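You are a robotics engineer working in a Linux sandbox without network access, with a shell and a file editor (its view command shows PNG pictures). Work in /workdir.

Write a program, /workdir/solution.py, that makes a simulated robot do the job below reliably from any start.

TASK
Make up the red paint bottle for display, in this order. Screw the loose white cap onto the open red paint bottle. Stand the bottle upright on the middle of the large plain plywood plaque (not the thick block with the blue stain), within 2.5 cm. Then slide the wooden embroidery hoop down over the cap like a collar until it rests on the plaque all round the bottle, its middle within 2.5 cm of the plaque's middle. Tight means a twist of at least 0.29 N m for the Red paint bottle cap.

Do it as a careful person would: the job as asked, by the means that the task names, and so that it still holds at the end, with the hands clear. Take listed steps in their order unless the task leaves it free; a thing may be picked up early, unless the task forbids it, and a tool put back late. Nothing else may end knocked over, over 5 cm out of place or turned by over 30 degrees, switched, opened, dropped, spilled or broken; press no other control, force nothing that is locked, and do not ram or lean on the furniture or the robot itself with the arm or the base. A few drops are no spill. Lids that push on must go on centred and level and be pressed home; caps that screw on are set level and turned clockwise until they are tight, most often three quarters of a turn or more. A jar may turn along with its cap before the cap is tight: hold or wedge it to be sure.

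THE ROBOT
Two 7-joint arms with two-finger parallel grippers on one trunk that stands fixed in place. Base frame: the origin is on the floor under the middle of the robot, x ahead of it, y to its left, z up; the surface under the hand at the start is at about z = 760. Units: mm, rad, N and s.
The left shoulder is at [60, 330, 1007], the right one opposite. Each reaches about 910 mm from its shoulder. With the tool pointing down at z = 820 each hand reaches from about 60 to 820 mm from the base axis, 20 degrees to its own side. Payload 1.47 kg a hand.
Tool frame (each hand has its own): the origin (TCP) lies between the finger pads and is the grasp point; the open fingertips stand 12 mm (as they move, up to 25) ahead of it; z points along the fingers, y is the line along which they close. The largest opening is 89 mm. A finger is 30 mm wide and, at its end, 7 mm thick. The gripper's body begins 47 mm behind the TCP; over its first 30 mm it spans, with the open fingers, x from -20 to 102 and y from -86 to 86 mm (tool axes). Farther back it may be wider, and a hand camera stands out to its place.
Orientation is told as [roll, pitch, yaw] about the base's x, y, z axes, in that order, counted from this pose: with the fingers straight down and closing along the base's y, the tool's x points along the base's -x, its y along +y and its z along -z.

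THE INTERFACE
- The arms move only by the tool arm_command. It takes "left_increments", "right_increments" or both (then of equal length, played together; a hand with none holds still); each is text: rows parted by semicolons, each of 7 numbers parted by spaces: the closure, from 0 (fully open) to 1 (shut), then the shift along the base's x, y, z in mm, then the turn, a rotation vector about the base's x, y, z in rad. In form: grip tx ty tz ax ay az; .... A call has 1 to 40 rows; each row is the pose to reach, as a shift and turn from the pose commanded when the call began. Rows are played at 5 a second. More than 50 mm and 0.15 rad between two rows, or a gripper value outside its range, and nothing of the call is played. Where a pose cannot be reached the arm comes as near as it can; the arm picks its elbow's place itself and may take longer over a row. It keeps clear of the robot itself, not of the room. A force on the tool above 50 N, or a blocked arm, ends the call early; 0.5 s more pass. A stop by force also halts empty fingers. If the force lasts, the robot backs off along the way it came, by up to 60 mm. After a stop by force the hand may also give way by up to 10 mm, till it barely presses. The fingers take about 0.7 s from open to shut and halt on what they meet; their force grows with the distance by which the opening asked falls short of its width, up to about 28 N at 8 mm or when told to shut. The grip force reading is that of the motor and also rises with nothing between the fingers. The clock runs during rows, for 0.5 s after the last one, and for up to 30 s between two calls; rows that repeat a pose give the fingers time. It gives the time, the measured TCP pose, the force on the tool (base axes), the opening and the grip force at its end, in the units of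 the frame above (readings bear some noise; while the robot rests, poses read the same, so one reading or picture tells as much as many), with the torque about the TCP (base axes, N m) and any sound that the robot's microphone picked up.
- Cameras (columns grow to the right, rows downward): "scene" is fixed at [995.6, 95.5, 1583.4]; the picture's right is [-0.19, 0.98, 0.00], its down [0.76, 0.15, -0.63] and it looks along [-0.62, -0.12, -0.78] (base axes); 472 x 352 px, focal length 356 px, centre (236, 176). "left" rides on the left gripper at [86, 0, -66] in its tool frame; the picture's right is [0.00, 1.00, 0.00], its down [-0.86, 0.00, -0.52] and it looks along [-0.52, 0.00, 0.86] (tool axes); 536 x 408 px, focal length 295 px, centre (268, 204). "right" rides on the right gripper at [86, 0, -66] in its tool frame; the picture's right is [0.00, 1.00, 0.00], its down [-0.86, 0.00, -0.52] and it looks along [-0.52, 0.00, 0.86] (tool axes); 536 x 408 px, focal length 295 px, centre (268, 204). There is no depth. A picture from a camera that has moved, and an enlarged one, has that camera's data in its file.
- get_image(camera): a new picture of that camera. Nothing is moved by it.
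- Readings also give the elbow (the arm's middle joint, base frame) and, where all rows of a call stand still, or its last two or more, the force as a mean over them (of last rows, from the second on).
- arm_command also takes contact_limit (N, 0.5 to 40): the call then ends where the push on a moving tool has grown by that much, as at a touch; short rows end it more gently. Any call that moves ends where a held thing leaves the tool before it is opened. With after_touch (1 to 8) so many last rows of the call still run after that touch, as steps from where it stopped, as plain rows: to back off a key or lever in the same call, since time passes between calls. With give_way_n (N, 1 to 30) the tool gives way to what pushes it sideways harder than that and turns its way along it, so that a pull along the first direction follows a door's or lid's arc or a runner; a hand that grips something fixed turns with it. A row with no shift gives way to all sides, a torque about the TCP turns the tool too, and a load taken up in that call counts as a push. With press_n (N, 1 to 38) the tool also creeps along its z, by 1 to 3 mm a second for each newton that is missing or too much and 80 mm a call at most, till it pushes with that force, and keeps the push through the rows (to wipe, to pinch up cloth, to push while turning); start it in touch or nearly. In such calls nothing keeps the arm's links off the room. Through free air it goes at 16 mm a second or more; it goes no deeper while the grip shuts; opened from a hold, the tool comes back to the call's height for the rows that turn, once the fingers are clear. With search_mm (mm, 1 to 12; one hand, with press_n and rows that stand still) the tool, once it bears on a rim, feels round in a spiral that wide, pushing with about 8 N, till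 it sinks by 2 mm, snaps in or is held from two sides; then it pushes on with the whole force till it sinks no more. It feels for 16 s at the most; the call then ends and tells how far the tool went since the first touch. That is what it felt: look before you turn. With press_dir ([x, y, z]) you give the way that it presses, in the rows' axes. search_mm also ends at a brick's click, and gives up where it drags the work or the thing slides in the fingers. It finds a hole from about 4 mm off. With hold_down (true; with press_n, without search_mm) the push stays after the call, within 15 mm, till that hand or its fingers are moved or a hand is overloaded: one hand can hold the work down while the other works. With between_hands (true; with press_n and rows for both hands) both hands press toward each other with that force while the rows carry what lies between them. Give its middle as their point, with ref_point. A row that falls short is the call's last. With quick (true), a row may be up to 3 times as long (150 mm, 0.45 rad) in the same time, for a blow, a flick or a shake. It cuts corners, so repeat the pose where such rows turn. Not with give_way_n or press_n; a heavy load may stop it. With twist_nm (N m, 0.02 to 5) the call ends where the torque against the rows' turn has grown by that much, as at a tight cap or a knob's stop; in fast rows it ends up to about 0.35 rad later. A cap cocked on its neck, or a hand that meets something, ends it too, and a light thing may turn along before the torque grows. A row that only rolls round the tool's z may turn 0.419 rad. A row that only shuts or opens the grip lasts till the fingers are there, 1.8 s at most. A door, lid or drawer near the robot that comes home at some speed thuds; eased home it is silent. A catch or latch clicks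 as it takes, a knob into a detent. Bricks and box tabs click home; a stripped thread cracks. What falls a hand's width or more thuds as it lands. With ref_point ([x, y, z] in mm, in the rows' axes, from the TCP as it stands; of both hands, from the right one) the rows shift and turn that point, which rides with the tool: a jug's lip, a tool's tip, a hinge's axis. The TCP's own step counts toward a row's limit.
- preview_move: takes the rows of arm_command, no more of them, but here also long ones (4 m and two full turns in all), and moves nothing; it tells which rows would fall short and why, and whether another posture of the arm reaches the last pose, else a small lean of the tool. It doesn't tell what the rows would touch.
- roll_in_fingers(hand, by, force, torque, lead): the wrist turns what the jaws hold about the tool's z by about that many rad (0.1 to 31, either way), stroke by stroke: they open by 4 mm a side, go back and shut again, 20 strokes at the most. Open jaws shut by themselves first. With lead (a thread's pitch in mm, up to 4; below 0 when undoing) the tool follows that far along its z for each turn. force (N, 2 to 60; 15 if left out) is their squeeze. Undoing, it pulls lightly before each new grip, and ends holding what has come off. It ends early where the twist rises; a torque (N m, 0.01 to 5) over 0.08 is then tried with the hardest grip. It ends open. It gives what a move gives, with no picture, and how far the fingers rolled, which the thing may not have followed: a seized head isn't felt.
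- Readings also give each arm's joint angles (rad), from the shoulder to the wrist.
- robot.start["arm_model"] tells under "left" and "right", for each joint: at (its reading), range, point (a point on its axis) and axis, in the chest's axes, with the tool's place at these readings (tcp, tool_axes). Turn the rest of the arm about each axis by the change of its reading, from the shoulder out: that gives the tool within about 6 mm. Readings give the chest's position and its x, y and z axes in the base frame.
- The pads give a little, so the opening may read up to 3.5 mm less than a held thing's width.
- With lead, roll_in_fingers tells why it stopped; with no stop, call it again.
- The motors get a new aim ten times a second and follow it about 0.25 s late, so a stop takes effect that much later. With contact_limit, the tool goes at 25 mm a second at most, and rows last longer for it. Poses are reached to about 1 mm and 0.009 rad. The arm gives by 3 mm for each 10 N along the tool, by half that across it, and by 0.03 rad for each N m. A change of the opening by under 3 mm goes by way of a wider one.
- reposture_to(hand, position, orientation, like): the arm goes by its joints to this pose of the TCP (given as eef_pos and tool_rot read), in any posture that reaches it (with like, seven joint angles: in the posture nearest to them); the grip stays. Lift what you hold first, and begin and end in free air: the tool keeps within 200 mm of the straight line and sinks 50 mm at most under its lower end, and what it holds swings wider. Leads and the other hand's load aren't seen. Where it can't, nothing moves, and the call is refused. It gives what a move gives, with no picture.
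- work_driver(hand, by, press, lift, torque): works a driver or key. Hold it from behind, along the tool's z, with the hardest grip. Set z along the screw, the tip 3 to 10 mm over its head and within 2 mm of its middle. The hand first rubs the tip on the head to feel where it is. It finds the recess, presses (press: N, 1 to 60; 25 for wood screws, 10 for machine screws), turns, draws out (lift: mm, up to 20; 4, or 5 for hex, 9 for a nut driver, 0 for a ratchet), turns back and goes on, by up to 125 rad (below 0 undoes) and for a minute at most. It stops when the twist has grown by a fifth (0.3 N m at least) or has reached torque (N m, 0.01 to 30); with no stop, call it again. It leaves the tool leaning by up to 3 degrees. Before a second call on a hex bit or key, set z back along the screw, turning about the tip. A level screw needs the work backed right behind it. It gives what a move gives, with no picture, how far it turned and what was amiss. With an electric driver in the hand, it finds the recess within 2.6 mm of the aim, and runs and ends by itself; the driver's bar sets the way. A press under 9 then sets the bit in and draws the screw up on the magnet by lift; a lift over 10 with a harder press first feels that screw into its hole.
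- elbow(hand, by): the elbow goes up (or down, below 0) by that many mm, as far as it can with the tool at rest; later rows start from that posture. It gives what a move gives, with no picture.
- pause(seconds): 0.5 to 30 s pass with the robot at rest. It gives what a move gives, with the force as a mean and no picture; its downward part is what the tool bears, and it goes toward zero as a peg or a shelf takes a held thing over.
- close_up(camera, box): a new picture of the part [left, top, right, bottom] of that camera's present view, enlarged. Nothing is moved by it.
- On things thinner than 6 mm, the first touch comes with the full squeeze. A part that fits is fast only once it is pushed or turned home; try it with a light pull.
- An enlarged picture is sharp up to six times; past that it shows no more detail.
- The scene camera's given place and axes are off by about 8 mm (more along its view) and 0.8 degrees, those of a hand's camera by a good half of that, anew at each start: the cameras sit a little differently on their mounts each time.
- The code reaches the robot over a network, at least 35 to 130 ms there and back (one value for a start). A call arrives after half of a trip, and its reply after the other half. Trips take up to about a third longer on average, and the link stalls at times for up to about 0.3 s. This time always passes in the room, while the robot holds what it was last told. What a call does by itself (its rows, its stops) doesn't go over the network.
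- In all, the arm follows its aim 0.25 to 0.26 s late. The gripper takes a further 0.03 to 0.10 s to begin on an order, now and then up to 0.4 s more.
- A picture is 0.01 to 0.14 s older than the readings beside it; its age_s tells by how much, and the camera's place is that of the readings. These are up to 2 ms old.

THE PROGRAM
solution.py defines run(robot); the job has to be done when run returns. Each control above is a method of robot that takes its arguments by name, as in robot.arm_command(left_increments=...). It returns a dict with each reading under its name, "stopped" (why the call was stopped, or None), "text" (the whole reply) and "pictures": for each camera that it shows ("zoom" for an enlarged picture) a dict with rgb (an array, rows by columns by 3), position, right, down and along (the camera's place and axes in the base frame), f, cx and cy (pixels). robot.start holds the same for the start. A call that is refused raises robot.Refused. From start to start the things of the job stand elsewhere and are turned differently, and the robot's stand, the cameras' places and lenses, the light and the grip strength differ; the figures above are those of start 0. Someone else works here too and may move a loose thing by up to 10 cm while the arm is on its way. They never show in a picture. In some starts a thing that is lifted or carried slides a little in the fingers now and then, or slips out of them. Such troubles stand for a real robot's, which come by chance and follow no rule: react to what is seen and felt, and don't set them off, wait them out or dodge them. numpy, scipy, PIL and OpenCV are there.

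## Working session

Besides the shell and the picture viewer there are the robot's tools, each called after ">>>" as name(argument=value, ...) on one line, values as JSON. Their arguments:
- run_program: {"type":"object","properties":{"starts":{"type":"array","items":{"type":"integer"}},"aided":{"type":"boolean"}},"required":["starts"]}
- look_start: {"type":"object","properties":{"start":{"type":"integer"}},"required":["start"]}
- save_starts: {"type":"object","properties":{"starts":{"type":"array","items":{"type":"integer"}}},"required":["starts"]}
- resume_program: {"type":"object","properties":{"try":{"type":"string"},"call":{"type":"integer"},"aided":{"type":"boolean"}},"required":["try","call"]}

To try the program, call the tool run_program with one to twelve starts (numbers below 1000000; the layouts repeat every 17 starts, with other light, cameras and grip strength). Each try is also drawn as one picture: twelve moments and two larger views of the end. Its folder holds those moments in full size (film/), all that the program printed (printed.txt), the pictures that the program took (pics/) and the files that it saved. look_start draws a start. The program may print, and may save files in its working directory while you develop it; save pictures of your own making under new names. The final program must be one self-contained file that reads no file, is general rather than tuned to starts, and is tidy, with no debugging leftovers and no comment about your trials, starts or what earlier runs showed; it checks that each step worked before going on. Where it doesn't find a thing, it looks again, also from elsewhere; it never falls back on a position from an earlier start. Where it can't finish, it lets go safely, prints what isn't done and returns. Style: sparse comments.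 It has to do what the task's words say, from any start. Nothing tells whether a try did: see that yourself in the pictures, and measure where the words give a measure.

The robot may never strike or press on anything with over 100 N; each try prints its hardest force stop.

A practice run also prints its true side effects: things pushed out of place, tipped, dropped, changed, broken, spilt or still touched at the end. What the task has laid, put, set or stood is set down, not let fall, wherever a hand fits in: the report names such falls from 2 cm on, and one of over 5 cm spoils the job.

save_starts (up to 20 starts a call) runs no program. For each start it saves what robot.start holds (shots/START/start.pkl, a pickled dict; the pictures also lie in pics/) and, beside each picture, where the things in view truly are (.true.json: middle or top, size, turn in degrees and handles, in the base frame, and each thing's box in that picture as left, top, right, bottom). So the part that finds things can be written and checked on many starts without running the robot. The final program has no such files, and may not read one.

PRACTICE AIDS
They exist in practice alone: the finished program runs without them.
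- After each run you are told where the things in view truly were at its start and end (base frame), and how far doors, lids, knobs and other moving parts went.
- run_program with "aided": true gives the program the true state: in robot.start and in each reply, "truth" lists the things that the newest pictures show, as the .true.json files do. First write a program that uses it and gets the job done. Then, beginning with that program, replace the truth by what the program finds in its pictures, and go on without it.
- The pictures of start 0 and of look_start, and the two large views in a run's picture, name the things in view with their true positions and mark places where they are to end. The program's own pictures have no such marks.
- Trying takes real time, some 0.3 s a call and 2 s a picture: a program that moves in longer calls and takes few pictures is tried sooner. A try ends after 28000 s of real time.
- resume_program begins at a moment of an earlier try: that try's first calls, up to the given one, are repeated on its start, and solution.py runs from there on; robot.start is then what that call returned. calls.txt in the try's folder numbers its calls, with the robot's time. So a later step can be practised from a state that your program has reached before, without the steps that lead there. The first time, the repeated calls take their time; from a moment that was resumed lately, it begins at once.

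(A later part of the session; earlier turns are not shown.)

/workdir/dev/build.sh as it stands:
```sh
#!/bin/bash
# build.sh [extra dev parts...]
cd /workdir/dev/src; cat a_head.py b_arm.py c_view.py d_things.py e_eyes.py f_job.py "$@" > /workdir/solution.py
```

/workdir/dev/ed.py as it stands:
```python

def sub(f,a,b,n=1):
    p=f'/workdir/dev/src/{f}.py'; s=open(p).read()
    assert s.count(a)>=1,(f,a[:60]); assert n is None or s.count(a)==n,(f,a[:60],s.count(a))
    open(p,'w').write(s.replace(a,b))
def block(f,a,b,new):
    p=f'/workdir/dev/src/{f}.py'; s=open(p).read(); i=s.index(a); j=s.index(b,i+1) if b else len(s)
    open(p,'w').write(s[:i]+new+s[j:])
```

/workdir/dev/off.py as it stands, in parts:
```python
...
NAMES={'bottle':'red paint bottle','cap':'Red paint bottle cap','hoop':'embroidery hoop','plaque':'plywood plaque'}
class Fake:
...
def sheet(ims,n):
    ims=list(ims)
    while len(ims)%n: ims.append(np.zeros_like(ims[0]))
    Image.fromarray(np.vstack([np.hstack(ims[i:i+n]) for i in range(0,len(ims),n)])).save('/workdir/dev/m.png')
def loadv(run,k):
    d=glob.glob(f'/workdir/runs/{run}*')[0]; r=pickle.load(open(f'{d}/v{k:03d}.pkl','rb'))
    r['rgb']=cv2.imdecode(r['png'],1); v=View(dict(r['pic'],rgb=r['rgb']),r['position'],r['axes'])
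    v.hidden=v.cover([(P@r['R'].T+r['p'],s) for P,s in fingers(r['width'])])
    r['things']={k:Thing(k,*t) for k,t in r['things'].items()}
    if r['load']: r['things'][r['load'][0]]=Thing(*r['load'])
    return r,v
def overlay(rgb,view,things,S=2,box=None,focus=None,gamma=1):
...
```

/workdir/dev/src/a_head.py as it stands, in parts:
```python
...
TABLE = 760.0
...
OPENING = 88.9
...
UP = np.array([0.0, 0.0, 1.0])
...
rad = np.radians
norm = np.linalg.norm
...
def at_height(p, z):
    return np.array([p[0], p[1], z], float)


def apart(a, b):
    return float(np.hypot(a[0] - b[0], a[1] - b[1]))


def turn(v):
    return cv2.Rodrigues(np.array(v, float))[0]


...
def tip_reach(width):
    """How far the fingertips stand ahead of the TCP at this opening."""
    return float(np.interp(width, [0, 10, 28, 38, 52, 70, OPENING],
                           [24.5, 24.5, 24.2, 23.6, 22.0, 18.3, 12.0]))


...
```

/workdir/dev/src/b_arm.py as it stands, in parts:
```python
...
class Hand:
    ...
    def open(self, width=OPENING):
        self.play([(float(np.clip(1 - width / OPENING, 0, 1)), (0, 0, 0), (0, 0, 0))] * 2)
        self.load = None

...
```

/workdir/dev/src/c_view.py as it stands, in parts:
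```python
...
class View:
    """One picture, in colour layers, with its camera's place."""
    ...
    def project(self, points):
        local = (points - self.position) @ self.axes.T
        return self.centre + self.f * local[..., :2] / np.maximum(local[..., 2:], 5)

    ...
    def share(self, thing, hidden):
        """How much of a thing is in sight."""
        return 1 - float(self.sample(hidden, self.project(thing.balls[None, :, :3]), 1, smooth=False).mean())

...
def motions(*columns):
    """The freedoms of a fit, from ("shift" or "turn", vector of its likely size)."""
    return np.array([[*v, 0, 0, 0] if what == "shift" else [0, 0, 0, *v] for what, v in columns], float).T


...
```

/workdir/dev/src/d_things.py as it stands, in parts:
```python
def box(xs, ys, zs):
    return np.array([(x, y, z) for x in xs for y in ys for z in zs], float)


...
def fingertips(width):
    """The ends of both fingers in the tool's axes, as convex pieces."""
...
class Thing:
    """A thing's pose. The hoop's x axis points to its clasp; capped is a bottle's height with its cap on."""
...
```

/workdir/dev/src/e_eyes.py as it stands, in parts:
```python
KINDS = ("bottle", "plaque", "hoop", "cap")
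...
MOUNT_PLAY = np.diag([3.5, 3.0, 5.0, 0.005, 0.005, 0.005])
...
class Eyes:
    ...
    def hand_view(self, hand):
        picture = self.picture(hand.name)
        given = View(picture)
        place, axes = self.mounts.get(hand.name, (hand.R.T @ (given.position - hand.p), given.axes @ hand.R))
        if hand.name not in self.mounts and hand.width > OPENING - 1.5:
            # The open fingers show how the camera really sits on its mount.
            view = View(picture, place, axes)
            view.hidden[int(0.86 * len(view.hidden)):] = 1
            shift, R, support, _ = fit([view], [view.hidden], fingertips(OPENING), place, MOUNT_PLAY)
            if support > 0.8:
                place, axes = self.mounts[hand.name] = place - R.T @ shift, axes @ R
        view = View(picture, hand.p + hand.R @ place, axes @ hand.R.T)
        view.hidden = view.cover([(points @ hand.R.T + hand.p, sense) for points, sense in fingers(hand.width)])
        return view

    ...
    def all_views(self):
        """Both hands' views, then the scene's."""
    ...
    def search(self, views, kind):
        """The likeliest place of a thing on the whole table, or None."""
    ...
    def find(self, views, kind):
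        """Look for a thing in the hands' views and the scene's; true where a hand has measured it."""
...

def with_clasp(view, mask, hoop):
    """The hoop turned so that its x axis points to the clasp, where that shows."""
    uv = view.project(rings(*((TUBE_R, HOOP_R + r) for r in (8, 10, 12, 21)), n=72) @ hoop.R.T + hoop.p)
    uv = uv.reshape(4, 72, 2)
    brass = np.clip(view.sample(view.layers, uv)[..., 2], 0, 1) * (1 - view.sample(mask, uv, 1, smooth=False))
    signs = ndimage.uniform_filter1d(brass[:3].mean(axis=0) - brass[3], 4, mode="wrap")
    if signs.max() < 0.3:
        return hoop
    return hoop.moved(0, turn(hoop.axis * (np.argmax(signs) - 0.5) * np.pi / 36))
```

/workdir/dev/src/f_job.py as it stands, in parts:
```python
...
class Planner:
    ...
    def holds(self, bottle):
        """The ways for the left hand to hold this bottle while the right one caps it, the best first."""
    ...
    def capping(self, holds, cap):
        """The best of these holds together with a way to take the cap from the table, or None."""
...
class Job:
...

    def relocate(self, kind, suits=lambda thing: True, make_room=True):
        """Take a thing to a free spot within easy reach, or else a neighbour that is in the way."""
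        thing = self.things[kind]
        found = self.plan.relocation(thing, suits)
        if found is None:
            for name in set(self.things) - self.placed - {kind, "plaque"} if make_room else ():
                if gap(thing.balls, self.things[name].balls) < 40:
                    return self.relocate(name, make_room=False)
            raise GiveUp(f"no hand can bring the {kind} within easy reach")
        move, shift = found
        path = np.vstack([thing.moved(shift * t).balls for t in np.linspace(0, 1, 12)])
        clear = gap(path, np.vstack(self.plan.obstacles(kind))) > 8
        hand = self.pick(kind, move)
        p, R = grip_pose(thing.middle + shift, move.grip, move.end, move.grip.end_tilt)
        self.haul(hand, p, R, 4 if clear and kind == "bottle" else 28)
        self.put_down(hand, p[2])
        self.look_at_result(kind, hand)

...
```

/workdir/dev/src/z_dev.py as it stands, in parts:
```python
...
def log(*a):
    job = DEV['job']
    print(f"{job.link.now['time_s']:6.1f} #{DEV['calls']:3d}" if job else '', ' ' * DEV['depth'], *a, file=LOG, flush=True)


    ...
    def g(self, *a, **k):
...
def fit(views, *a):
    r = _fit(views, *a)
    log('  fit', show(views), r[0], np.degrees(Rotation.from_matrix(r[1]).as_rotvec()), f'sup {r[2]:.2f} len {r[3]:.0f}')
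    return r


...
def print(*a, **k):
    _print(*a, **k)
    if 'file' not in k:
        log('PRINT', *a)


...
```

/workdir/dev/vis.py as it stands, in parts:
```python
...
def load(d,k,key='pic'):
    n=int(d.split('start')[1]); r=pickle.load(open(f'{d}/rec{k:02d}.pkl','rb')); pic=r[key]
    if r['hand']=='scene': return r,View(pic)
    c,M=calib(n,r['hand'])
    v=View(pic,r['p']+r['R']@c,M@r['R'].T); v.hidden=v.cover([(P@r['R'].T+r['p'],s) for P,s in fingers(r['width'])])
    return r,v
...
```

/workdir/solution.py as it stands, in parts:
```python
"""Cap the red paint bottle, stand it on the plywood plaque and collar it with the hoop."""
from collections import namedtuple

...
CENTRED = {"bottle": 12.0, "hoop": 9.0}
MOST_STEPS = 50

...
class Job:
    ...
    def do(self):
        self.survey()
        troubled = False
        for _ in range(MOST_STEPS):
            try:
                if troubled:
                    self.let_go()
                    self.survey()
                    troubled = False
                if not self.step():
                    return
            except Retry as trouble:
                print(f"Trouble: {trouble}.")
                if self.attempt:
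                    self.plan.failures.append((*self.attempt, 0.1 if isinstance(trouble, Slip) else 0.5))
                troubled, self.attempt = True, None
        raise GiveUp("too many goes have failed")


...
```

```bash
cd /workdir; cat > dev/t.py <<'E'
exec(open('/workdir/dev/off.py').read())
ims=[]
for k in (1,3,5,8):
    r,v=loadv('022_start25',k)
    pic=dict(r['pic'],rgb=r['rgb']); g=View(pic)
    place,axes=r['R'].T@(g.position-r['p']),g.axes@r['R']
    for m in (0.86,0.97):
      for s in (1.5,2,3):
        view=View(pic,place,axes); view.hidden[int(m*len(view.hidden)):]=1
        sh,R,sup,L=fit([view],[view.hidden],fingertips(OPENING),place,s*MOUNT_PLAY)
        print(k,r['hand'],m,s,sh,np.degrees(Rotation.from_matrix(R).as_rotvec()),round(sup,2),round(L))
    class T: pieces=fingertips(OPENING)
    ims.append(overlay(r['rgb'],View(pic,place-R.T@sh,axes@R),[T],1.3,gamma=.6)[250:])
sheet(ims,2)
E
python dev/t.py
```

```text
1 left 0.86 1.5 [-2.04 10.14 -8.34] [-0.06 -0.15  0.09] 0.9 111
1 left 0.86 2 [ -4.04   6.56 -12.97] [ 0.23 -0.15 -0.27] 0.56 82
1 left 0.86 3 [ -1.72   9.95 -13.27] [ 0.2  -0.37 -0.22] 0.43 86
1 left 0.97 1.5 [-1.91  8.1  -8.06] [-0.7  -0.29 -0.45] 0.97 177
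1 left 0.97 2 [-1.36  6.82 -7.5 ] [-1.1  -0.69 -0.82] 0.97 179
1 left 0.97 3 [ -0.97   5.99 -10.62] [-1.76 -0.91 -0.84] 0.7 164
3 left 0.86 1.5 [ -5.6    6.13 -13.09] [-0.11 -0.17 -0.12] 0.52 85
3 left 0.86 2 [ -7.22   7.23 -11.67] [-0.   -0.18 -0.26] 0.6 87
3 left 0.86 3 [ -7.24   6.96 -11.95] [ 0.13 -0.19 -0.5 ] 0.58 83
3 left 0.97 1.5 [ -6.53   6.62 -15.99] [-0.53  0.06  0.17] 0.36 145
3 left 0.97 2 [ -7.01   5.6  -12.75] [-0.66  0.34 -0.29] 0.46 158
3 left 0.97 3 [-29.3    5.99   4.54] [1.21 0.85 1.3 ] 0.55 180
5 left 0.86 1.5 [ -5.18   6.37 -19.75] [-0.11 -0.13 -0.1 ] 0.44 56
5 left 0.86 2 [-13.33   9.24  -9.12] [-0.49 -0.23  0.15] 0.79 71
5 left 0.86 3 [ -7.52   4.65 -16.68] [ 1.   -0.16 -1.03] 0.59 60
5 left 0.97 1.5 [-3.32  9.38 -8.84] [-0.37 -0.27 -0.01] 0.63 177
5 left 0.97 2 [ -5.94   6.99 -17.37] [ 0.1   0.2  -0.05] 0.49 139
5 left 0.97 3 [ -5.36   5.01 -14.7 ] [-2.   -0.89 -0.04] 0.54 144
8 left 0.86 1.5 [-12.96  11.05  15.99] [ 0.09  0.05 -0.11] 0.36 178
8 left 0.86 2 [-8.93  8.21 10.77] [ 0.31  0.09 -0.1 ] 0.43 173
8 left 0.86 3 [ -5.48   6.35 -21.95] [-0.03 -0.15 -0.2 ] 0.48 48
8 left 0.97 1.5 [-8.91  7.9  10.66] [ 0.25  0.05 -0.24] 0.37 255
8 left 0.97 2 [-8.88  7.93 10.42] [ 0.49 -0.01 -0.34] 0.35 257
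8 left 0.97 3 [-31.65   5.42   5.35] [0.74 0.91 1.72] 0.62 179
```

View /workdir/dev/m.png

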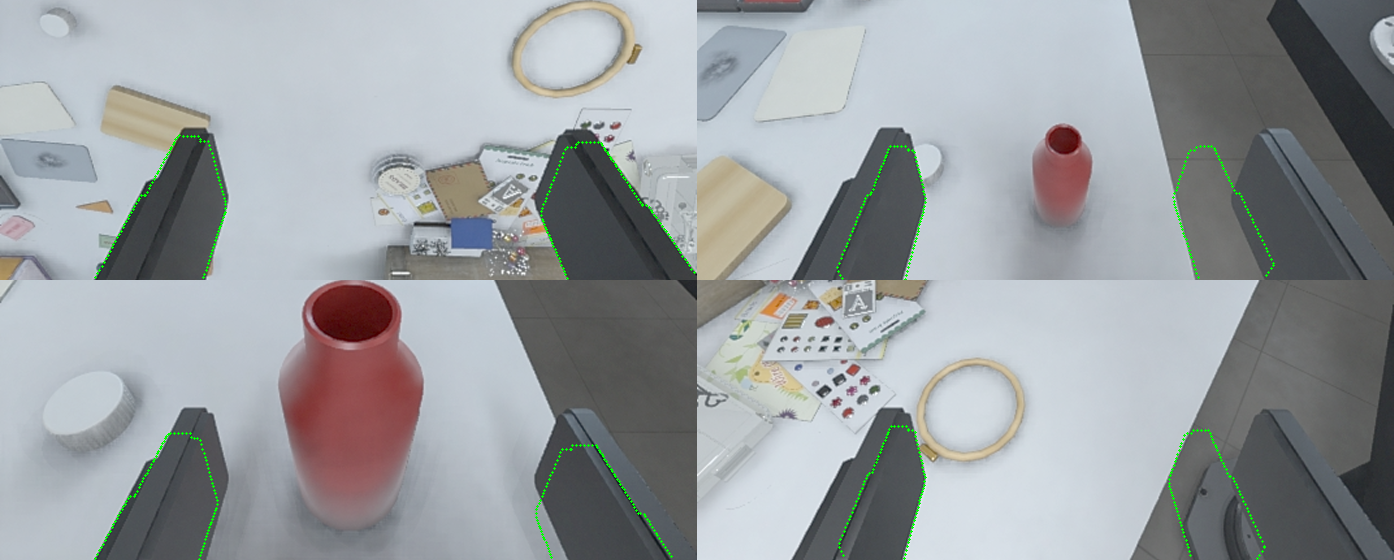

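```bash
cd /workdir; python - <<'E'
import sys; sys.path.insert(0,'dev')
from ed import *
block('e_eyes','''        if hand.name not in self.mounts and hand.width''','''        view = View(picture, hand.p + hand.R @ place''','''        if hand.name not in self.mounts and hand.width > OPENING - 1.5:
            mount = true_mount(View(picture, place, axes))
            if mount:
                place, axes = self.mounts[hand.name] = mount
''')
sub('e_eyes','''def with_clasp(view, mask, hoop):''','''def true_mount(view):
    """The place and axes in the tool's frame from which the open fingers look as in this view, or None."""
    best, mount = 0.82, None
    for guess in sorted(box(*[(0, -7, 7)] * 3), key=norm):
        mask = np.zeros_like(view.hidden)
        mask[int(view.project(guess + (15, 0, tip_reach(OPENING) - 33))[1]):] = 1
        pieces = [(points + guess, sense) for points, sense in fingertips(OPENING)]
        shift, R, support, length = fit([view], [mask], pieces, view.position, MOUNT_PLAY)
        if support > best and length > 110:
            best, mount = support, (view.position - R.T @ shift - guess, view.axes @ R)
        if best > 0.95:
            break
    return mount


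def with_clasp(view, mask, hoop):''')
E
cat > dev/mounttest.py <<'E'
exec(open('/workdir/dev/off.py').read())
import os
_fit=fit; LOGS=[]
def fit(*a):
    r=_fit(*a); LOGS.append(r[2:]); return r
def test(tag,pic,p,R,quiet=True):
    g=View(pic); place,axes=R.T@(g.position-p),g.axes@R
    LOGS.clear(); m=true_mount(View(pic,place,axes))
    if not quiet or m is None or len(LOGS)>1:
        print(tag,len(LOGS),'first %.2f'%LOGS[0][0],'best %.2f %.0f'%max(LOGS),m and (place-m[0],np.degrees(Rotation.from_matrix(axes.T@m[1]).as_rotvec())))
for k in (1,3,5,8):
    r,v=loadv('022_start25',k); test(f'25/{k}',dict(r['pic'],rgb=r['rgb']),r['p'],r['R'],False)
for n in sorted(map(int,os.listdir('/workdir/shots'))):
    job=Job(Fake(n))
    for hand in job.hands: test(f'{n}{hand.name}',job.link.now['pictures'][hand.name],hand.p,hand.R)
E
time python dev/mounttest.py
```

```text
25/1 27 first 0.73 best 0.94 91 (array([-2.13, 10.13, -8.42]), array([-0.06, -0.08,  0.09]))
25/3 27 first 0.65 best 0.78 69 None
25/5 27 first 0.64 best 0.78 71 None
25/8 27 first 0.44 best 0.73 127 None
3right 3 first 0.93 best 0.99 150 (array([2.08, 0.33, 6.48]), array([ 0.17,  0.07, -0.03]))
5right 3 first 0.95 best 1.00 150 (array([-2.17, -1.57, 10.57]), array([-0.31, -0.2 ,  0.15]))
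6right 3 first 0.94 best 0.99 152 (array([ 0.87, -2.21,  7.95]), array([-0.03, -0.04,  0.13]))
13right 9 first 0.94 best 0.98 122 (array([ 4.77,  0.2 , -4.21]), array([-0.22,  0.07, -0.1 ]))
25left 27 first 0.53 best 0.94 91 (array([-2.24, 10.12, -8.43]), array([-0.07, -0.08,  0.1 ]))
25right 3 first 0.92 best 0.98 167 (array([8.29, 3.57, 4.75]), array([-0.89,  0.13, -0.09]))
1004right 3 first 0.94 best 0.99 148 (array([ 3.37, -0.53,  4.09]), array([ 0.3 , -0.04, -0.3 ]))
1006left 3 first 0.94 best 1.00 152 (array([2.78, 1.02, 6.02]), array([-0.18, -0.01,  0.24]))
1025right 2 first 0.95 best 0.96 163 (array([-3.19, -2.9 , -7.06]), array([-0.2 , -0.44,  0.08]))
1028left 3 first 0.84 best 0.98 168 (array([-5.02, -1.65, 15.65]), array([-0.14, -0.13,  0.42]))
1033left 3 first 0.93 best 0.99 157 (array([ 0.19, -3.95,  9.33]), array([0.31, 0.02, 0.24]))
1033right 5 first 0.95 best 0.96 153 (array([ 1.42,  4.42, -2.65]), array([-0.43,  0.03, -0.12]))
1035right 27 first 0.87 best 0.95 82 (array([-8.82, -7.13, -1.69]), array([ 0.01, -0.12, -0.14]))
1038right 27 first 0.89 best 0.94 163 (array([-2.12, -2.15, 10.17]), array([-0.15, -0.27,  0.18]))
1050right 3 first 0.94 best 0.99 151 (array([ 3.73, -0.27,  5.12]), array([ 0.13,  0.08, -0.13]))
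1052right 3 first 0.94 best 1.00 152 (array([ 2.87, -0.83,  6.19]), array([ 0.14,  0.11, -0.09]))
1053right 27 first 0.92 best 0.94 169 (array([-2.79, -0.96, -0.14]), array([ 0.1 , -0.32,  0.05]))
1063right 3 first 0.94 best 0.99 150 (array([-2.96,  3.51,  9.76]), array([-0.34, -0.16, -0.1 ]))
1071right 27 first 0.89 best 0.96 99 (array([-8.06, -6.31,  2.12]), array([ 0.06, -0.17,  0.1 ]))
1076left 3 first 0.92 best 1.00 154 (array([-0.72, -1.24, 10.6 ]), array([ 0.14, -0.16,  0.02]))
1077right 2 first 0.93 best 0.98 183 (array([-5.35,  4.  ,  0.36]), array([-0.44, -0.24, -0.37]))
1095left 16 first 0.73 best 0.99 157 (array([ 11.43,  -1.26, -14.35]), array([-0.11,  0.35,  0.15]))
1098left 27 first 0.50 best 0.88 150 (array([1.57, 9.45, 3.  ]), array([-0.55,  0.07,  0.01]))
real	0m51.364s
user	1m22.478s
sys	0m4.256s
```

```bash
cd /workdir; sed -i 's/support > best and length > 110/support > best and length > 85/' dev/src/e_eyes.py; cat > dev/mountacc.py <<'E'
exec(open('/workdir/dev/off.py').read())
import os
_fit=fit; LOGS=[]
def fit(*a):
    r=_fit(*a); LOGS.append(r[2:]); return r
P={'a':[3.5,3,5,.005,.005,.005],'b':[4,3,5.5,.008,.008,.008],'c':[3.5,2.5,5,.007,.007,.007],'d':[4,3,5.5,.011,.011,.011]}
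E={k:[] for k in P}; C={k:[] for k in P}
for n in sorted(map(int,os.listdir('/workdir/shots'))):
    T={t['name']:t for f in glob.glob(f'/workdir/shots/{n}/**/*.true.json',recursive=True) for t in (lambda j:j if isinstance(j,list) else j['things'])(json.load(open(f)))}
    for k,p in P.items():
        MOUNT_PLAY=np.diag(p); job=Job(Fake(n))
        for hand in job.hands:
            LOGS.clear(); v=job.eyes.hand_view(hand); C[k].append((len(LOGS),max(LOGS)[0],hand.name in job.eyes.mounts))
            for kind in ('cap','plaque'):
                t=T[NAMES[kind]]; th=Thing(kind,at_height(t['centre'],TABLE),turn(UP*rad(t['yaw'])))
                if v.share(th,v.hidden)<0.9 or norm(th.p-v.position)>480: continue
                sh,R,sup,L=_fit([v],[v.hidden],th.pieces,th.middle,motions(('shift',(5,0,0)),('shift',(0,5,0))))
                if sup>.75: E[k].append(sh[:2])
for k in P:
    e=np.array(E[k]); c=np.array(C[k],float); print(k,len(e),'mean',e.mean(0),'sd',e.std(0),'p95',np.percentile(norm(e,axis=1),[50,95,100]),'| fits',c[:,0].mean(),'minsup',np.sort(c[:,1])[:4],'ok',c[:,2].mean())
E
time python dev/mountacc.py
```

```text
Traceback (most recent call last):
  File "/workdir/dev/mountacc.py", line 15, in <module>
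    t=T[NAMES[kind]]; th=Thing(kind,at_height(t['centre'],TABLE),turn(UP*rad(t['yaw'])))
      ~^^^^^^^^^^^^^
KeyError: 'Red paint bottle cap'

real	2m9.096s
user	3m22.626s
sys	0m3.324s
```

```bash
cd /workdir; sed -i "s/                t=T\[NAMES\[kind\]\]; th=/                if NAMES[kind] not in T: print(n,kind) if k=='a' else 0; continue\n                t=T[NAMES[kind]]; th=/" dev/mountacc.py; OMP_NUM_THREADS=1 python dev/mountacc.py
```

```text
1057 cap
1057 cap
a 91 mean [-0.5 -0.4] sd [1.8  1.63] p95 [2.01 4.74 5.64] | fits 1.7905982905982907 minsup [0.88 0.94 0.94 0.94] ok 1.0
b 91 mean [-0.88 -0.52] sd [2.4  2.09] p95 [2.64 5.81 7.58] | fits 1.7478632478632479 minsup [0.93 0.95 0.95 0.95] ok 1.0
c 91 mean [-0.75 -0.45] sd [2.17 1.96] p95 [2.37 5.43 6.74] | fits 1.6794871794871795 minsup [0.93 0.94 0.95 0.95] ok 1.0
d 91 mean [-1.24 -0.54] sd [3.15 2.45] p95 [ 3.49  6.78 10.21] | fits 1.5940170940170941 minsup [0.94 0.95 0.95 0.95] ok 1.0
```

```bash
cd /workdir; cat > dev/starttest.py <<'E'
exec(open('/workdir/dev/off.py').read())
cv2.setNumThreads(1)
for n in map(int,sys.argv[1:]):
    job=Job(Fake(n)); T={t['name']:t for f in glob.glob(f'/workdir/shots/{n}/**/*.true.json',recursive=True) for t in (lambda j:j if isinstance(j,list) else j['things'])(json.load(open(f)))}
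    V=job.eyes.all_views(); o=[]; flag=''
    for k in KINDS:
        ok=job.eyes.find(V,k); t=job.things.get(k); e=t and NAMES[k] in T and round(apart(t.middle,T[NAMES[k]]['centre']))
        o.append(f"{k[:3]} {int(ok)} {e} {t and round(np.degrees(t.tilt))}")
        if ok and (NAMES[k] not in T or e>14 or t.tilt>.2): flag+=' WRONG'
        elif not ok: flag+=' miss'
    if not flag:
        h=job.plan.holds(job.things['bottle']); c=h and job.plan.capping(h,job.things['cap'])
        if not c: flag+=' relocate'
    print(n,n%17,' | '.join(o),flag,flush=True)
E
export OMP_NUM_THREADS=1; python dev/starttest.py $(seq 1000 2 1098) > /tmp/a.txt 2>&1 & python dev/starttest.py 25 $(seq 1001 2 1098) > /tmp/b.txt 2>&1; wait; cat /tmp/a.txt /tmp/b.txt | wc -l; cat /tmp/a.txt /tmp/b.txt | grep "WRONG\|miss\|reloc\|Err" | sort -k2n
```

```text
Still running in the background as job /tmp/bash_jobs.1000/94c78cd3c7a0 (pid 7322).
```

```bash
cat /tmp/bash_jobs.1000/94c78cd3c7a0/stdout /tmp/bash_jobs.1000/94c78cd3c7a0/stderr
```

```text
100
1071 0 bot 1 2 0 | pla 0 28 0 | hoo 1 5 0 | cap 1 2 0  miss
1006 3 bot 0 4 0 | pla 1 4 0 | hoo 1 3 0 | cap 1 2 0  miss
1023 3 bot 1 0 0 | pla 1 5 0 | hoo 1 3 0 | cap 1 3 0  relocate
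1040 3 bot 1 4 0 | pla 1 6 0 | hoo 1 4 0 | cap 1 3 0  relocate
1057 3 bot 0 11 0 | pla 1 3 0 | hoo 1 4 0 | cap 0 False 0  miss miss
1074 3 bot 1 2 0 | pla 1 3 0 | hoo 1 4 0 | cap 1 2 0  relocate
1091 3 bot 1 2 0 | pla 1 5 0 | hoo 1 2 0 | cap 1 3 0  relocate
1010 7 bot 1 1 0 | pla 1 2 0 | hoo 1 4 0 | cap 1 2 0  relocate
1027 7 bot 1 3 0 | pla 1 4 0 | hoo 1 6 0 | cap 1 3 0  relocate
1044 7 bot 0 26 90 | pla 1 2 0 | hoo 1 2 0 | cap 1 1 0  miss
1061 7 bot 1 1 0 | pla 1 3 0 | hoo 1 2 0 | cap 1 1 0  relocate
1078 7 bot 1 2 0 | pla 1 1 0 | hoo 1 3 0 | cap 1 3 0  relocate
1095 7 bot 1 2 0 | pla 1 2 0 | hoo 1 2 0 | cap 1 2 0  relocate
1000 14 bot 1 2 0 | pla 1 4 0 | hoo 1 4 0 | cap 0 None None  miss
1017 14 bot 1 1 0 | pla 1 1 0 | hoo 1 4 0 | cap 1 0 0  relocate
1034 14 bot 1 0 0 | pla 1 2 0 | hoo 1 3 0 | cap 1 1 0  relocate
1051 14 bot 1 3 0 | pla 1 2 0 | hoo 1 4 0 | cap 1 1 0  relocate
1068 14 bot 1 1 0 | pla 1 3 0 | hoo 1 4 0 | cap 1 2 0  relocate
1085 14 bot 0 23 0 | pla 1 4 0 | hoo 1 4 0 | cap 1 1 0  miss
1002 16 bot 1 1 0 | pla 1 2 0 | hoo 1 5 0 | cap 1 0 0  relocate
1019 16 bot 1 1 0 | pla 1 2 0 | hoo 1 4 0 | cap 1 1 0  relocate
1036 16 bot 1 1 0 | pla 1 7 0 | hoo 1 3 0 | cap 1 3 0  relocate
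1053 16 bot 1 2 0 | pla 1 4 0 | hoo 1 3 0 | cap 1 2 0  relocate
1070 16 bot 1 3 0 | pla 1 3 0 | hoo 1 5 0 | cap 1 1 0  relocate
1087 16 bot 1 2 0 | pla 1 2 0 | hoo 1 6 0 | cap 1 1 0  relocate
```

```bash
cd /workdir; python - <<'E'
import sys; sys.path.insert(0,'dev')
from ed import *
sub('a_head','from collections import namedtuple','from collections import Counter, namedtuple')
sub('f_job','MOST_STEPS = 50','MOST_STEPS, MOST_REPEATS = 50, 6')
sub('f_job','''        troubled = False
        for _ in range(MOST_STEPS):''','''        troubled, repeats = False, Counter()
        for _ in range(MOST_STEPS):''')
sub('f_job','''                if self.attempt:
                    self.plan.failures.append((*self.attempt, 0.1 if isinstance(trouble, Slip) else 0.5))
                troubled, self.attempt = True, None
''','''                weight = 0.2 if isinstance(trouble, Slip) else 1.0
                repeats[str(trouble)] += weight
                if repeats[str(trouble)] >= MOST_REPEATS:
                    break
                if self.attempt:
                    self.plan.failures.append((*self.attempt, weight / 2))
                troubled, self.attempt = True, None
''')
E
dev/build.sh z_dev.py; python -c "import ast;ast.parse(open('solution.py').read())"
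```

```text
(no output)
```

>>> run_program(starts=[25,1071,1006,1057,1044,1000,1085])

```text
start 25: the program ran to its end; ended at 248 s after 159 calls; force stops 0; side effects: none; picture: runs/028_start25/film.png
truly, at the start (base frame, mm): red paint bottle middle [466.0, -177.0, 803.0], turned -43.0 degrees; plywood plaque middle [720.0, -137.0, 764.0], turned -116.0 degrees; embroidery hoop middle [607.0, 352.0, 765.0], turned -2.0 degrees; Red paint bottle cap middle [570.0, -200.0, 767.0], turned -90.0 degrees
truly, at the end (base frame, mm): red paint bottle middle [720.0, -137.0, 812.0], turned -19.0 degrees; plywood plaque middle [720.0, -137.0, 764.0], turned -116.0 degrees; embroidery hoop middle [719.0, -133.0, 774.0], turned 13.0 degrees; rubber stamp middle [690.0, -435.0, 774.0], turned -104.0 degrees
truly, parts that move: right chest buckle turns from 170 (shut) to 0 (open) degrees: 22 at the start, 22 to 22 on the way, 22 at the end; right chest handle turns from -50 (shut) to 78 (open) degrees: 70 at the start, 70 to 70 on the way, 70 at the end
The bottle is capped, stands on the plaque and wears the hoop.

start 1071: the program ran to its end; ended at 260 s after 167 calls; force stops 0; side effects: none; picture: runs/028_start1071/film.png
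truly, at the start (base frame, mm): red paint bottle middle [388.0, -155.0, 803.0], turned -30.0 degrees; plywood plaque middle [731.0, -62.0, 764.0], turned 101.0 degrees; embroidery hoop middle [457.0, 159.0, 765.0], turned 80.0 degrees; Red paint bottle cap middle [520.0, -150.0, 767.0], turned -90.0 degrees; rubber stamp middle [640.0, -385.0, 774.0], turned -104.0 degrees; cream mount board middle [650.0, -250.0, 761.0], turned -81.0 degrees; plywood tag middle [650.0, -510.0, 762.0], turned -109.0 degrees; grey mount board middle [745.0, -250.0, 761.0], turned -97.0 degrees; ink pad middle [770.0, -385.0, 768.0], turned -90.0 degrees; brad tin lid middle [756.0, 221.0, 777.0], turned -138.0 degrees; round brad tin middle [756.0, 221.0, 769.0], turned -138.0 degrees; small plywood blank middle [760.0, -504.0, 778.0], turned -65.0 degrees; small plywood blank middle [759.0, -505.0, 774.0], turned -71.0 degrees; small plywood blank middle [762.0, -502.0, 770.0], turned -57.0 degrees; small plywood blank middle [759.0, -504.0, 766.0], turned -55.0 degrees
truly, at the end (base frame, mm): red paint bottle middle [730.0, -61.0, 812.0], turned 42.0 degrees; plywood plaque middle [731.0, -62.0, 764.0], turned 101.0 degrees; embroidery hoop middle [728.0, -59.0, 774.0], turned 24.0 degrees; rubber stamp middle [640.0, -385.0, 774.0], turned -104.0 degrees; plywood tag middle [650.0, -510.0, 762.0], turned -109.0 degrees; cream mount board middle [650.0, -250.0, 761.0], turned -81.0 degrees; charm organiser right clip middle [705.0, 591.0, 788.0], turned to -0.0 degrees (shut 0.0, open 100.0)
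truly, parts that move: charm organiser right clip turns from 0 (shut) to 100 (open) degrees: -0 at the start, -0 to -0 on the way, -0 at the end; right chest handle turns from -50 (shut) to 78 (open) degrees: 70 at the start, 70 to 70 on the way, 70 at the end; press lever turns from 0 (shut) to 95 (open) degrees: -0 at the start, -0 to -0 on the way, -0 at the end
The bottle is capped, stands on the plaque and wears the hoop.

start 1006: the program ran to its end; ended at 325 s after 211 calls; force stops 0; side effects: none; picture: runs/028_start1006/film.png
truly, at the start (base frame, mm): red paint bottle middle [313.0, -48.0, 803.0], turned 60.0 degrees; plywood plaque middle [745.0, 1.0, 764.0], turned -164.0 degrees; embroidery hoop middle [317.0, 153.0, 765.0], turned -148.0 degrees; Red paint bottle cap middle [370.0, -150.0, 767.0], turned -90.0 degrees; cream mount board middle [500.0, -250.0, 761.0], turned -81.0 degrees; brad middle [600.0, 199.0, 768.0], turned 75.0 degrees; brad tin lid middle [606.0, 222.0, 777.0], turned -138.0 degrees; grey mount board middle [595.0, -250.0, 761.0], turned -97.0 degrees; brad middle [614.0, 199.0, 768.0], turned -69.0 degrees; round brad tin middle [606.0, 222.0, 769.0], turned -138.0 degrees; brad middle [627.0, 206.0, 768.0], turned 112.0 degrees; rubber stamp middle [490.0, -385.0, 774.0], turned -104.0 degrees; leather offcut middle [701.0, -221.0, 761.0], turned -70.0 degrees; green brad card middle [676.0, 257.0, 763.0], turned -151.0 degrees; airmail envelope pack middle [648.0, 315.0, 768.0], turned -156.0 degrees; ink pad middle [620.0, -385.0, 768.0], turned -90.0 degrees
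truly, at the end (base frame, mm): red paint bottle middle [745.0, 1.0, 812.0], turned 122.0 degrees; plywood plaque middle [745.0, 1.0, 764.0], turned -164.0 degrees; embroidery hoop middle [742.0, -2.0, 774.0], turned 141.0 degrees; rubber stamp middle [490.0, -385.0, 774.0], turned -104.0 degrees; plywood tag middle [500.0, -510.0, 762.0], turned -109.0 degrees; flower brad card middle [600.0, 469.0, 764.0], turned -90.0 degrees; small plywood blank middle [610.0, -504.0, 778.0], turned -65.0 degrees; ink pad middle [620.0, -385.0, 768.0], turned -90.0 degrees; small plywood blank middle [612.0, -502.0, 770.0], turned -57.0 degrees; small plywood blank middle [609.0, -503.0, 766.0], turned -55.0 degrees; cream mount board middle [500.0, -250.0, 761.0], turned -81.0 degrees; metal letter card middle [647.0, 372.0, 774.0], turned -131.0 degrees; striped brad card middle [633.0, 430.0, 766.0], turned 127.0 degrees; keepsake brad card middle [648.0, 365.0, 768.0], turned 80.0 degrees; heart key charm middle [669.0, 570.0, 791.0], turned -76.0 degrees; airmail envelope pack middle [648.0, 315.0, 768.0], turned -156.0 degrees
truly, parts that move: charm organiser lid turns from 0 (shut) to 165 (open) degrees: -0 at the start, -0 to -0 on the way, -0 at the end; right chest buckle turns from 170 (shut) to 0 (open) degrees: 22 at the start, 22 to 22 on the way, 22 at the end; right chest handle turns from -50 (shut) to 78 (open) degrees: 70 at the start, 70 to 70 on the way, 70 at the end; press lever turns from 0 (shut) to 95 (open) degrees: -0 at the start, -0 to -0 on the way, -0 at the end
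Trouble: the hoop is not where it was.
The bottle is capped, stands on the plaque and wears the hoop.

start 1057: the program ran to its end; ended at 279 s after 194 calls; force stops 0; side effects: none; picture: runs/028_start1057/film.png
truly, at the start (base frame, mm): red paint bottle middle [313.0, -48.0, 803.0], turned 60.0 degrees; plywood plaque middle [745.0, 1.0, 764.0], turned -164.0 degrees; embroidery hoop middle [317.0, 153.0, 765.0], turned -148.0 degrees; rubber stamp middle [490.0, -385.0, 774.0], turned -104.0 degrees; ink pad middle [620.0, -385.0, 768.0], turned -90.0 degrees; grey mount board middle [595.0, -250.0, 761.0], turned -97.0 degrees; cream mount board middle [500.0, -250.0, 761.0], turned -81.0 degrees; small plywood blank middle [610.0, -504.0, 778.0], turned -65.0 degrees; brad middle [600.0, 199.0, 768.0], turned 75.0 degrees; small plywood blank middle [609.0, -505.0, 774.0], turned -71.0 degrees; brad tin lid middle [606.0, 222.0, 777.0], turned -138.0 degrees; small plywood blank middle [612.0, -502.0, 770.0], turned -57.0 degrees; small plywood blank middle [609.0, -503.0, 766.0], turned -55.0 degrees; round brad tin middle [606.0, 222.0, 769.0], turned -138.0 degrees; leather offcut middle [701.0, -221.0, 761.0], turned -70.0 degrees; plywood tag middle [500.0, -510.0, 762.0], turned -109.0 degrees
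truly, at the end (base frame, mm): red paint bottle middle [747.0, 3.0, 812.0], turned 122.0 degrees; plywood plaque middle [745.0, 1.0, 764.0], turned -164.0 degrees; embroidery hoop middle [744.0, 0.0, 774.0], turned 120.0 degrees; rubber stamp middle [490.0, -385.0, 774.0], turned -104.0 degrees; plywood tag middle [500.0, -510.0, 762.0], turned -109.0 degrees; charm organiser right clip middle [555.0, 591.0, 788.0], turned to -0.0 degrees (shut 0.0, open 100.0); flower brad card middle [600.0, 470.0, 764.0], turned -90.0 degrees; small plywood blank middle [610.0, -504.0, 778.0], turned -65.0 degrees; ink pad middle [620.0, -385.0, 768.0], turned -90.0 degrees; small plywood blank middle [609.0, -503.0, 766.0], turned -55.0 degrees; cream mount board middle [500.0, -250.0, 761.0], turned -81.0 degrees; metal letter card middle [647.0, 372.0, 774.0], turned -131.0 degrees; striped brad card middle [633.0, 430.0, 766.0], turned 127.0 degrees; keepsake brad card middle [648.0, 365.0, 768.0], turned 80.0 degrees; airmail envelope pack middle [648.0, 315.0, 768.0], turned -156.0 degrees; heart key charm middle [669.0, 570.0, 791.0], turned -76.0 degrees
truly, parts that move: charm organiser right clip turns from 0 (shut) to 100 (open) degrees: -0 at the start, -0 to -0 on the way, -0 at the end; right chest buckle turns from 170 (shut) to 0 (open) degrees: 22 at the start, 22 to 22 on the way, 22 at the end; right chest handle turns from -50 (shut) to 78 (open) degrees: 70 at the start, 70 to 70 on the way, 70 at the end; press lever turns from 0 (shut) to 95 (open) degrees: -0 at the start, -0 to -0 on the way, -0 at the end
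The bottle is capped, stands on the plaque and wears the hoop.

start 1044: the program ran to its end; ended at 297 s after 196 calls; force stops 0; side effects: none; picture: runs/028_start1044/film.png
truly, at the start (base frame, mm): red paint bottle middle [291.0, 7.0, 803.0], turned 170.0 degrees; plywood plaque middle [721.0, 22.0, 764.0], turned 175.0 degrees; embroidery hoop middle [381.0, 175.0, 765.0], turned -102.0 degrees; Red paint bottle cap middle [370.0, -150.0, 767.0], turned -90.0 degrees; cream mount board middle [500.0, -250.0, 761.0], turned -81.0 degrees; brad middle [585.0, 209.0, 768.0], turned -116.0 degrees; brad tin lid middle [606.0, 222.0, 777.0], turned -138.0 degrees; brad middle [600.0, 199.0, 768.0], turned 75.0 degrees; grey mount board middle [595.0, -250.0, 761.0], turned -97.0 degrees; round brad tin middle [606.0, 222.0, 769.0], turned -138.0 degrees; brad middle [614.0, 199.0, 768.0], turned -69.0 degrees; brad middle [627.0, 206.0, 768.0], turned 112.0 degrees; rubber stamp middle [490.0, -385.0, 774.0], turned -104.0 degrees; airmail envelope pack middle [648.0, 315.0, 768.0], turned -156.0 degrees; leather offcut middle [701.0, -221.0, 761.0], turned -70.0 degrees; green brad card middle [676.0, 257.0, 763.0], turned -151.0 degrees
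truly, at the end (base frame, mm): red paint bottle middle [720.0, 21.0, 812.0], turned -175.0 degrees; plywood plaque middle [721.0, 22.0, 764.0], turned 175.0 degrees; embroidery hoop middle [723.0, 18.0, 774.0], turned -165.0 degrees; rubber stamp middle [490.0, -385.0, 774.0], turned -104.0 degrees; plywood tag middle [500.0, -510.0, 762.0], turned -109.0 degrees; flower brad card middle [600.0, 469.0, 764.0], turned -90.0 degrees; small plywood blank middle [610.0, -504.0, 778.0], turned -65.0 degrees; ink pad middle [620.0, -385.0, 768.0], turned -90.0 degrees; small plywood blank middle [612.0, -502.0, 770.0], turned -57.0 degrees; cream mount board middle [500.0, -250.0, 761.0], turned -81.0 degrees; metal letter card middle [647.0, 372.0, 774.0], turned -131.0 degrees; striped brad card middle [633.0, 430.0, 766.0], turned 127.0 degrees; keepsake brad card middle [648.0, 365.0, 768.0], turned 80.0 degrees; airmail envelope pack middle [648.0, 315.0, 768.0], turned -156.0 degrees; heart key charm middle [669.0, 570.0, 791.0], turned -76.0 degrees; grey mount board middle [595.0, -250.0, 761.0], turned -97.0 degrees
truly, parts that move: charm organiser lid turns from 0 (shut) to 165 (open) degrees: -0 at the start, -0 to -0 on the way, -0 at the end; right chest buckle turns from 170 (shut) to 0 (open) degrees: 22 at the start, 22 to 22 on the way, 22 at the end; right chest handle turns from -50 (shut) to 78 (open) degrees: 70 at the start, 70 to 70 on the way, 70 at the end; press lever turns from 0 (shut) to 95 (open) degrees: -0 at the start, -0 to -0 on the way, -0 at the end
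The bottle is capped, stands on the plaque and wears the hoop.

start 1000: the program ran to its end; ended at 315 s after 214 calls; force stops 0; side effects: none; picture: runs/028_start1000/film.png
truly, at the start (base frame, mm): red paint bottle middle [303.0, -54.0, 803.0], turned 125.0 degrees; plywood plaque middle [707.0, -39.0, 764.0], turned -140.0 degrees; embroidery hoop middle [353.0, 271.0, 765.0], turned 111.0 degrees; brad tin lid middle [606.0, 122.0, 777.0], turned -138.0 degrees; brad middle [600.0, 99.0, 768.0], turned 75.0 degrees; round brad tin middle [606.0, 122.0, 769.0], turned -138.0 degrees; Red paint bottle cap middle [370.0, -250.0, 767.0], turned -90.0 degrees; airmail envelope pack middle [648.0, 215.0, 768.0], turned -156.0 degrees; green brad card middle [676.0, 157.0, 763.0], turned -151.0 degrees; metal letter card middle [647.0, 272.0, 774.0], turned -131.0 degrees; keepsake brad card middle [648.0, 265.0, 768.0], turned 80.0 degrees; single brad card middle [703.0, 118.0, 762.0], turned -81.0 degrees; yarn pompom middle [803.0, 122.0, 917.0], turned -91.0 degrees; snowflake charm middle [742.0, 165.0, 790.0], turned -81.0 degrees; snowflake charm middle [742.0, 189.0, 790.0], turned -57.0 degrees; thin card swatch middle [722.0, 236.0, 784.0], turned -91.0 degrees
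truly, at the end (base frame, mm): red paint bottle middle [706.0, -37.0, 812.0], turned -175.0 degrees; plywood plaque middle [707.0, -39.0, 764.0], turned -140.0 degrees; embroidery hoop middle [704.0, -40.0, 774.0], turned 76.0 degrees; rubber stamp middle [490.0, -485.0, 774.0], turned -104.0 degrees; charm organiser right clip middle [555.0, 491.0, 788.0], turned to -0.0 degrees (shut 0.0, open 100.0); cream mount board middle [500.0, -350.0, 761.0], turned -81.0 degrees; oval ring middle [589.0, 449.0, 773.0], turned 25.0 degrees; charm organiser lid middle [630.0, 585.0, 827.0], turned to -0.0 degrees (shut 0.0, open 165.0); flower brad card middle [600.0, 370.0, 764.0], turned -90.0 degrees; ink pad middle [620.0, -485.0, 768.0], turned -90.0 degrees; charm organiser left clip middle [527.0, 648.0, 801.0], turned to -0.0 degrees (shut 0.0, open 100.0); grey mount board middle [595.0, -350.0, 761.0], turned -97.0 degrees; plywood tag middle [500.0, -610.0, 762.0], turned -109.0 degrees; heart key charm middle [669.0, 470.0, 791.0], turned -76.0 degrees; filigree panel middle [589.0, 602.0, 785.0], turned -80.0 degrees; charm organiser box middle [633.0, 587.0, 806.0], turned -80.0 degrees
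truly, parts that move: charm organiser right clip turns from 0 (shut) to 100 (open) degrees: -0 at the start, -0 to -0 on the way, -0 at the end; charm organiser lid turns from 0 (shut) to 165 (open) degrees: -0 at the start, -0 to -0 on the way, -0 at the end; right chest buckle turns from 170 (shut) to 0 (open) degrees: 22 at the start, 22 to 22 on the way, 22 at the end; right chest handle turns from -50 (shut) to 78 (open) degrees: 70 at the start, 70 to 70 on the way, 70 at the end; press lever turns from 0 (shut) to 95 (open) degrees: -0 at the start, -0 to -0 on the way, -0 at the end; charm organiser left clip turns from 0 (shut) to 100 (open) degrees: -0 at the start, -0 to -0 on the way, -0 at the end
Trouble: the hoop is not where it was.
The bottle is capped, stands on the plaque and wears the hoop.

start 1085: the program ran to its end; ended at 280 s after 193 calls; force stops 0; side effects: none; picture: runs/028_start1085/film.png
truly, at the start (base frame, mm): red paint bottle middle [303.0, -54.0, 803.0], turned 125.0 degrees; plywood plaque middle [707.0, -39.0, 764.0], turned -140.0 degrees; embroidery hoop middle [353.0, 271.0, 765.0], turned 111.0 degrees; Red paint bottle cap middle [370.0, -250.0, 767.0], turned -90.0 degrees; cream mount board middle [500.0, -350.0, 761.0], turned -81.0 degrees; brad middle [583.0, 119.0, 768.0], turned -72.0 degrees; brad tin lid middle [606.0, 122.0, 777.0], turned -138.0 degrees; brad middle [585.0, 109.0, 768.0], turned -116.0 degrees; brad middle [600.0, 99.0, 768.0], turned 75.0 degrees; round brad tin middle [606.0, 122.0, 769.0], turned -138.0 degrees; grey mount board middle [595.0, -350.0, 761.0], turned -97.0 degrees; brad middle [614.0, 99.0, 768.0], turned -69.0 degrees; airmail envelope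 pack middle [648.0, 215.0, 768.0], turned -156.0 degrees; rubber stamp middle [490.0, -485.0, 774.0], turned -104.0 degrees; metal letter card middle [647.0, 272.0, 774.0], turned -131.0 degrees; keepsake brad card middle [648.0, 265.0, 768.0], turned 80.0 degrees
truly, at the end (base frame, mm): red paint bottle middle [708.0, -39.0, 812.0], turned -171.0 degrees; plywood plaque middle [707.0, -39.0, 764.0], turned -140.0 degrees; embroidery hoop middle [705.0, -37.0, 774.0], turned 64.0 degrees; rubber stamp middle [490.0, -485.0, 774.0], turned -104.0 degrees; charm organiser right clip middle [555.0, 491.0, 788.0], turned to -0.0 degrees (shut 0.0, open 100.0); cream mount board middle [500.0, -350.0, 761.0], turned -81.0 degrees; oval ring middle [589.0, 449.0, 773.0], turned 25.0 degrees; charm organiser lid middle [631.0, 585.0, 827.0], turned to -0.0 degrees (shut 0.0, open 165.0); flower brad card middle [600.0, 369.0, 764.0], turned -90.0 degrees; ink pad middle [620.0, -485.0, 768.0], turned -90.0 degrees; grey mount board middle [595.0, -350.0, 761.0], turned -97.0 degrees; plywood tag middle [500.0, -610.0, 762.0], turned -109.0 degrees; heart key charm middle [669.0, 470.0, 791.0], turned -76.0 degrees; filigree panel middle [589.0, 601.0, 785.0], turned -80.0 degrees; charm organiser box middle [633.0, 587.0, 806.0], turned -80.0 degrees; filigree corner middle [611.0, 606.0, 791.0], turned -77.0 degrees
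truly, parts that move: charm organiser right clip turns from 0 (shut) to 100 (open) degrees: -0 at the start, -0 to -0 on the way, -0 at the end; charm organiser lid turns from 0 (shut) to 165 (open) degrees: -0 at the start, -0 to -0 on the way, -0 at the end; charm organiser left clip turns from 0 (shut) to 100 (open) degrees: -0 at the start, -0 to -0 on the way, -0 at the end; right chest buckle turns from 170 (shut) to 0 (open) degrees: 22 at the start, 22 to 22 on the way, 22 at the end; right chest handle turns from -50 (shut) to 78 (open) degrees: 70 at the start, 70 to 70 on the way, 70 at the end; press lever turns from 0 (shut) to 95 (open) degrees: -0 at the start, -0 to -0 on the way, -0 at the end
The bottle is capped, stands on the plaque and wears the hoop.
```

```bash
cd /workdir; cat > dev/margins.py <<'E'
import sys,glob,re
for d in sorted(sum((glob.glob(f'/workdir/runs/{r}_*') for r in sys.argv[1:]),[])):
    try: L=open(d+'/log.txt').read().split('\n')
    except FileNotFoundError: continue
    m={}; sups=[]; held=[]
    for l in L:
        f=re.search(r'fit \((v\d.*?)\) .* sup ([\d.]+)',l)
        if f: sups.append(float(f[2])); continue
        g=re.search(r'(locate|held|cap_on_neck) = (True )?(\(v\w+,)?<(\w+)',l)
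        if g and sups:
            k=g[1][0]+g[4][:3]; s=max(sups) if g[4]=='cap' and g[1]=='locate' else sups[-1]
            m[k]=min(m.get(k,1),s)
        if 'fit' not in l: sups=[]
    snd=[l for l in L if "['" in l and '!' in l]
    print(d.split('/')[-1][:15],' '.join(f'{k}{int(v*100)}' for k,v in sorted(m.items())),'F',sum('locate = False' in l for l in L),'around',sum('look_around' in l for l in L),'short',sum('SHORT' in l for l in L),'snd',[s[s.index("['"):][:60] for s in snd])
E
python dev/margins.py 022 028; ls runs/028_start1000/film; python - <<'E'
import glob,cv2,numpy as np
ims=[]
for d in sorted(glob.glob('/workdir/runs/02[28]_*')):
    p=sorted(glob.glob(d+'/pics/*.png'))
    cand=[x for x in p if 'scene' not in x]
    # last close view of the display: fourth-last picture
    im=cv2.imread(cand[-3]); im=cv2.resize(im,(335,255)); cv2.putText(im,d.split('_')[-1],(5,15),0,.5,(0,255,255),1); ims.append(im)
cv2.imwrite('/workdir/dev/m.png',np.vstack([np.hstack(ims[i:i+4]) for i in range(0,16,4)]))
E
```

```text
022_start18 ccap94 hbot95 hcap94 hhoo86 lbot72 lcap92 lhoo63 lpla69 F 2 around 0 short 8 snd []
022_start19 ccap82 hbot98 hcap94 hhoo89 lbot72 lcap94 lhoo75 lpla80 F 0 around 0 short 1 snd []
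022_start20 ccap99 hbot97 hcap93 hhoo88 lbot75 lcap83 lhoo72 lpla70 F 1 around 0 short 6 snd []
022_start21 ccap85 hbot89 hcap91 hhoo86 lbot67 lcap88 lhoo75 lpla99 F 0 around 0 short 0 snd []
022_start22 ccap95 hbot93 hcap97 hhoo92 lbot68 lcap95 lhoo77 lpla100 F 1 around 0 short 4 snd []
022_start23 ccap94 hbot98 hcap92 hhoo92 lbot68 lcap95 lhoo71 lpla100 F 0 around 0 short 0 snd []
022_start24 ccap95 hbot95 hcap94 hhoo87 lbot82 lcap87 lhoo71 lpla79 F 2 around 0 short 0 snd []
022_start25 lbot56 lcap90 lhoo62 lpla100 F 11 around 11 short 0 snd ["['heard: thud']", "['heard: thud, thud']", "['heard: thud']"]
022_start26 ccap98 hbot82 hcap97 hhoo82 lbot70 lcap93 lhoo80 lpla100 F 1 around 0 short 0 snd []
028_start1000 ccap97 hbot99 hcap97 hhoo86 lbot65 lcap85 lhoo76 lpla89 F 1 around 1 short 2 snd []
028_start1006 ccap99 hbot86 hcap95 hhoo79 lbot73 lcap97 lhoo73 lpla84 F 3 around 1 short 0 snd []
028_start1044 ccap97 hbot88 hcap92 hhoo89 lbot82 lcap92 lhoo65 lpla92 F 2 around 1 short 1 snd []
028_start1057 ccap95 hbot91 hcap84 hhoo80 lbot67 lcap91 lhoo61 lpla96 F 2 around 1 short 2 snd []
028_start1071 ccap91 hbot100 hcap94 hhoo87 lbot64 lcap92 lhoo72 lpla80 F 2 around 1 short 0 snd []
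028_start1085 ccap98 hbot90 hcap93 hhoo92 lbot69 lcap96 lhoo81 lpla100 F 2 around 1 short 0 snd []
028_start25 ccap98 hbot90 hcap91 hhoo85 lbot67 lcap95 lhoo79 lpla88 F 0 around 0 short 0 snd []
00_0s.png
01_21s.png
02_43s.png
03_61s.png
04_86s.png
05_104s.png
06_133s.png
07_160s.png
08_200s.png
09_239s.png
10_285s.png
11_315s.png
```

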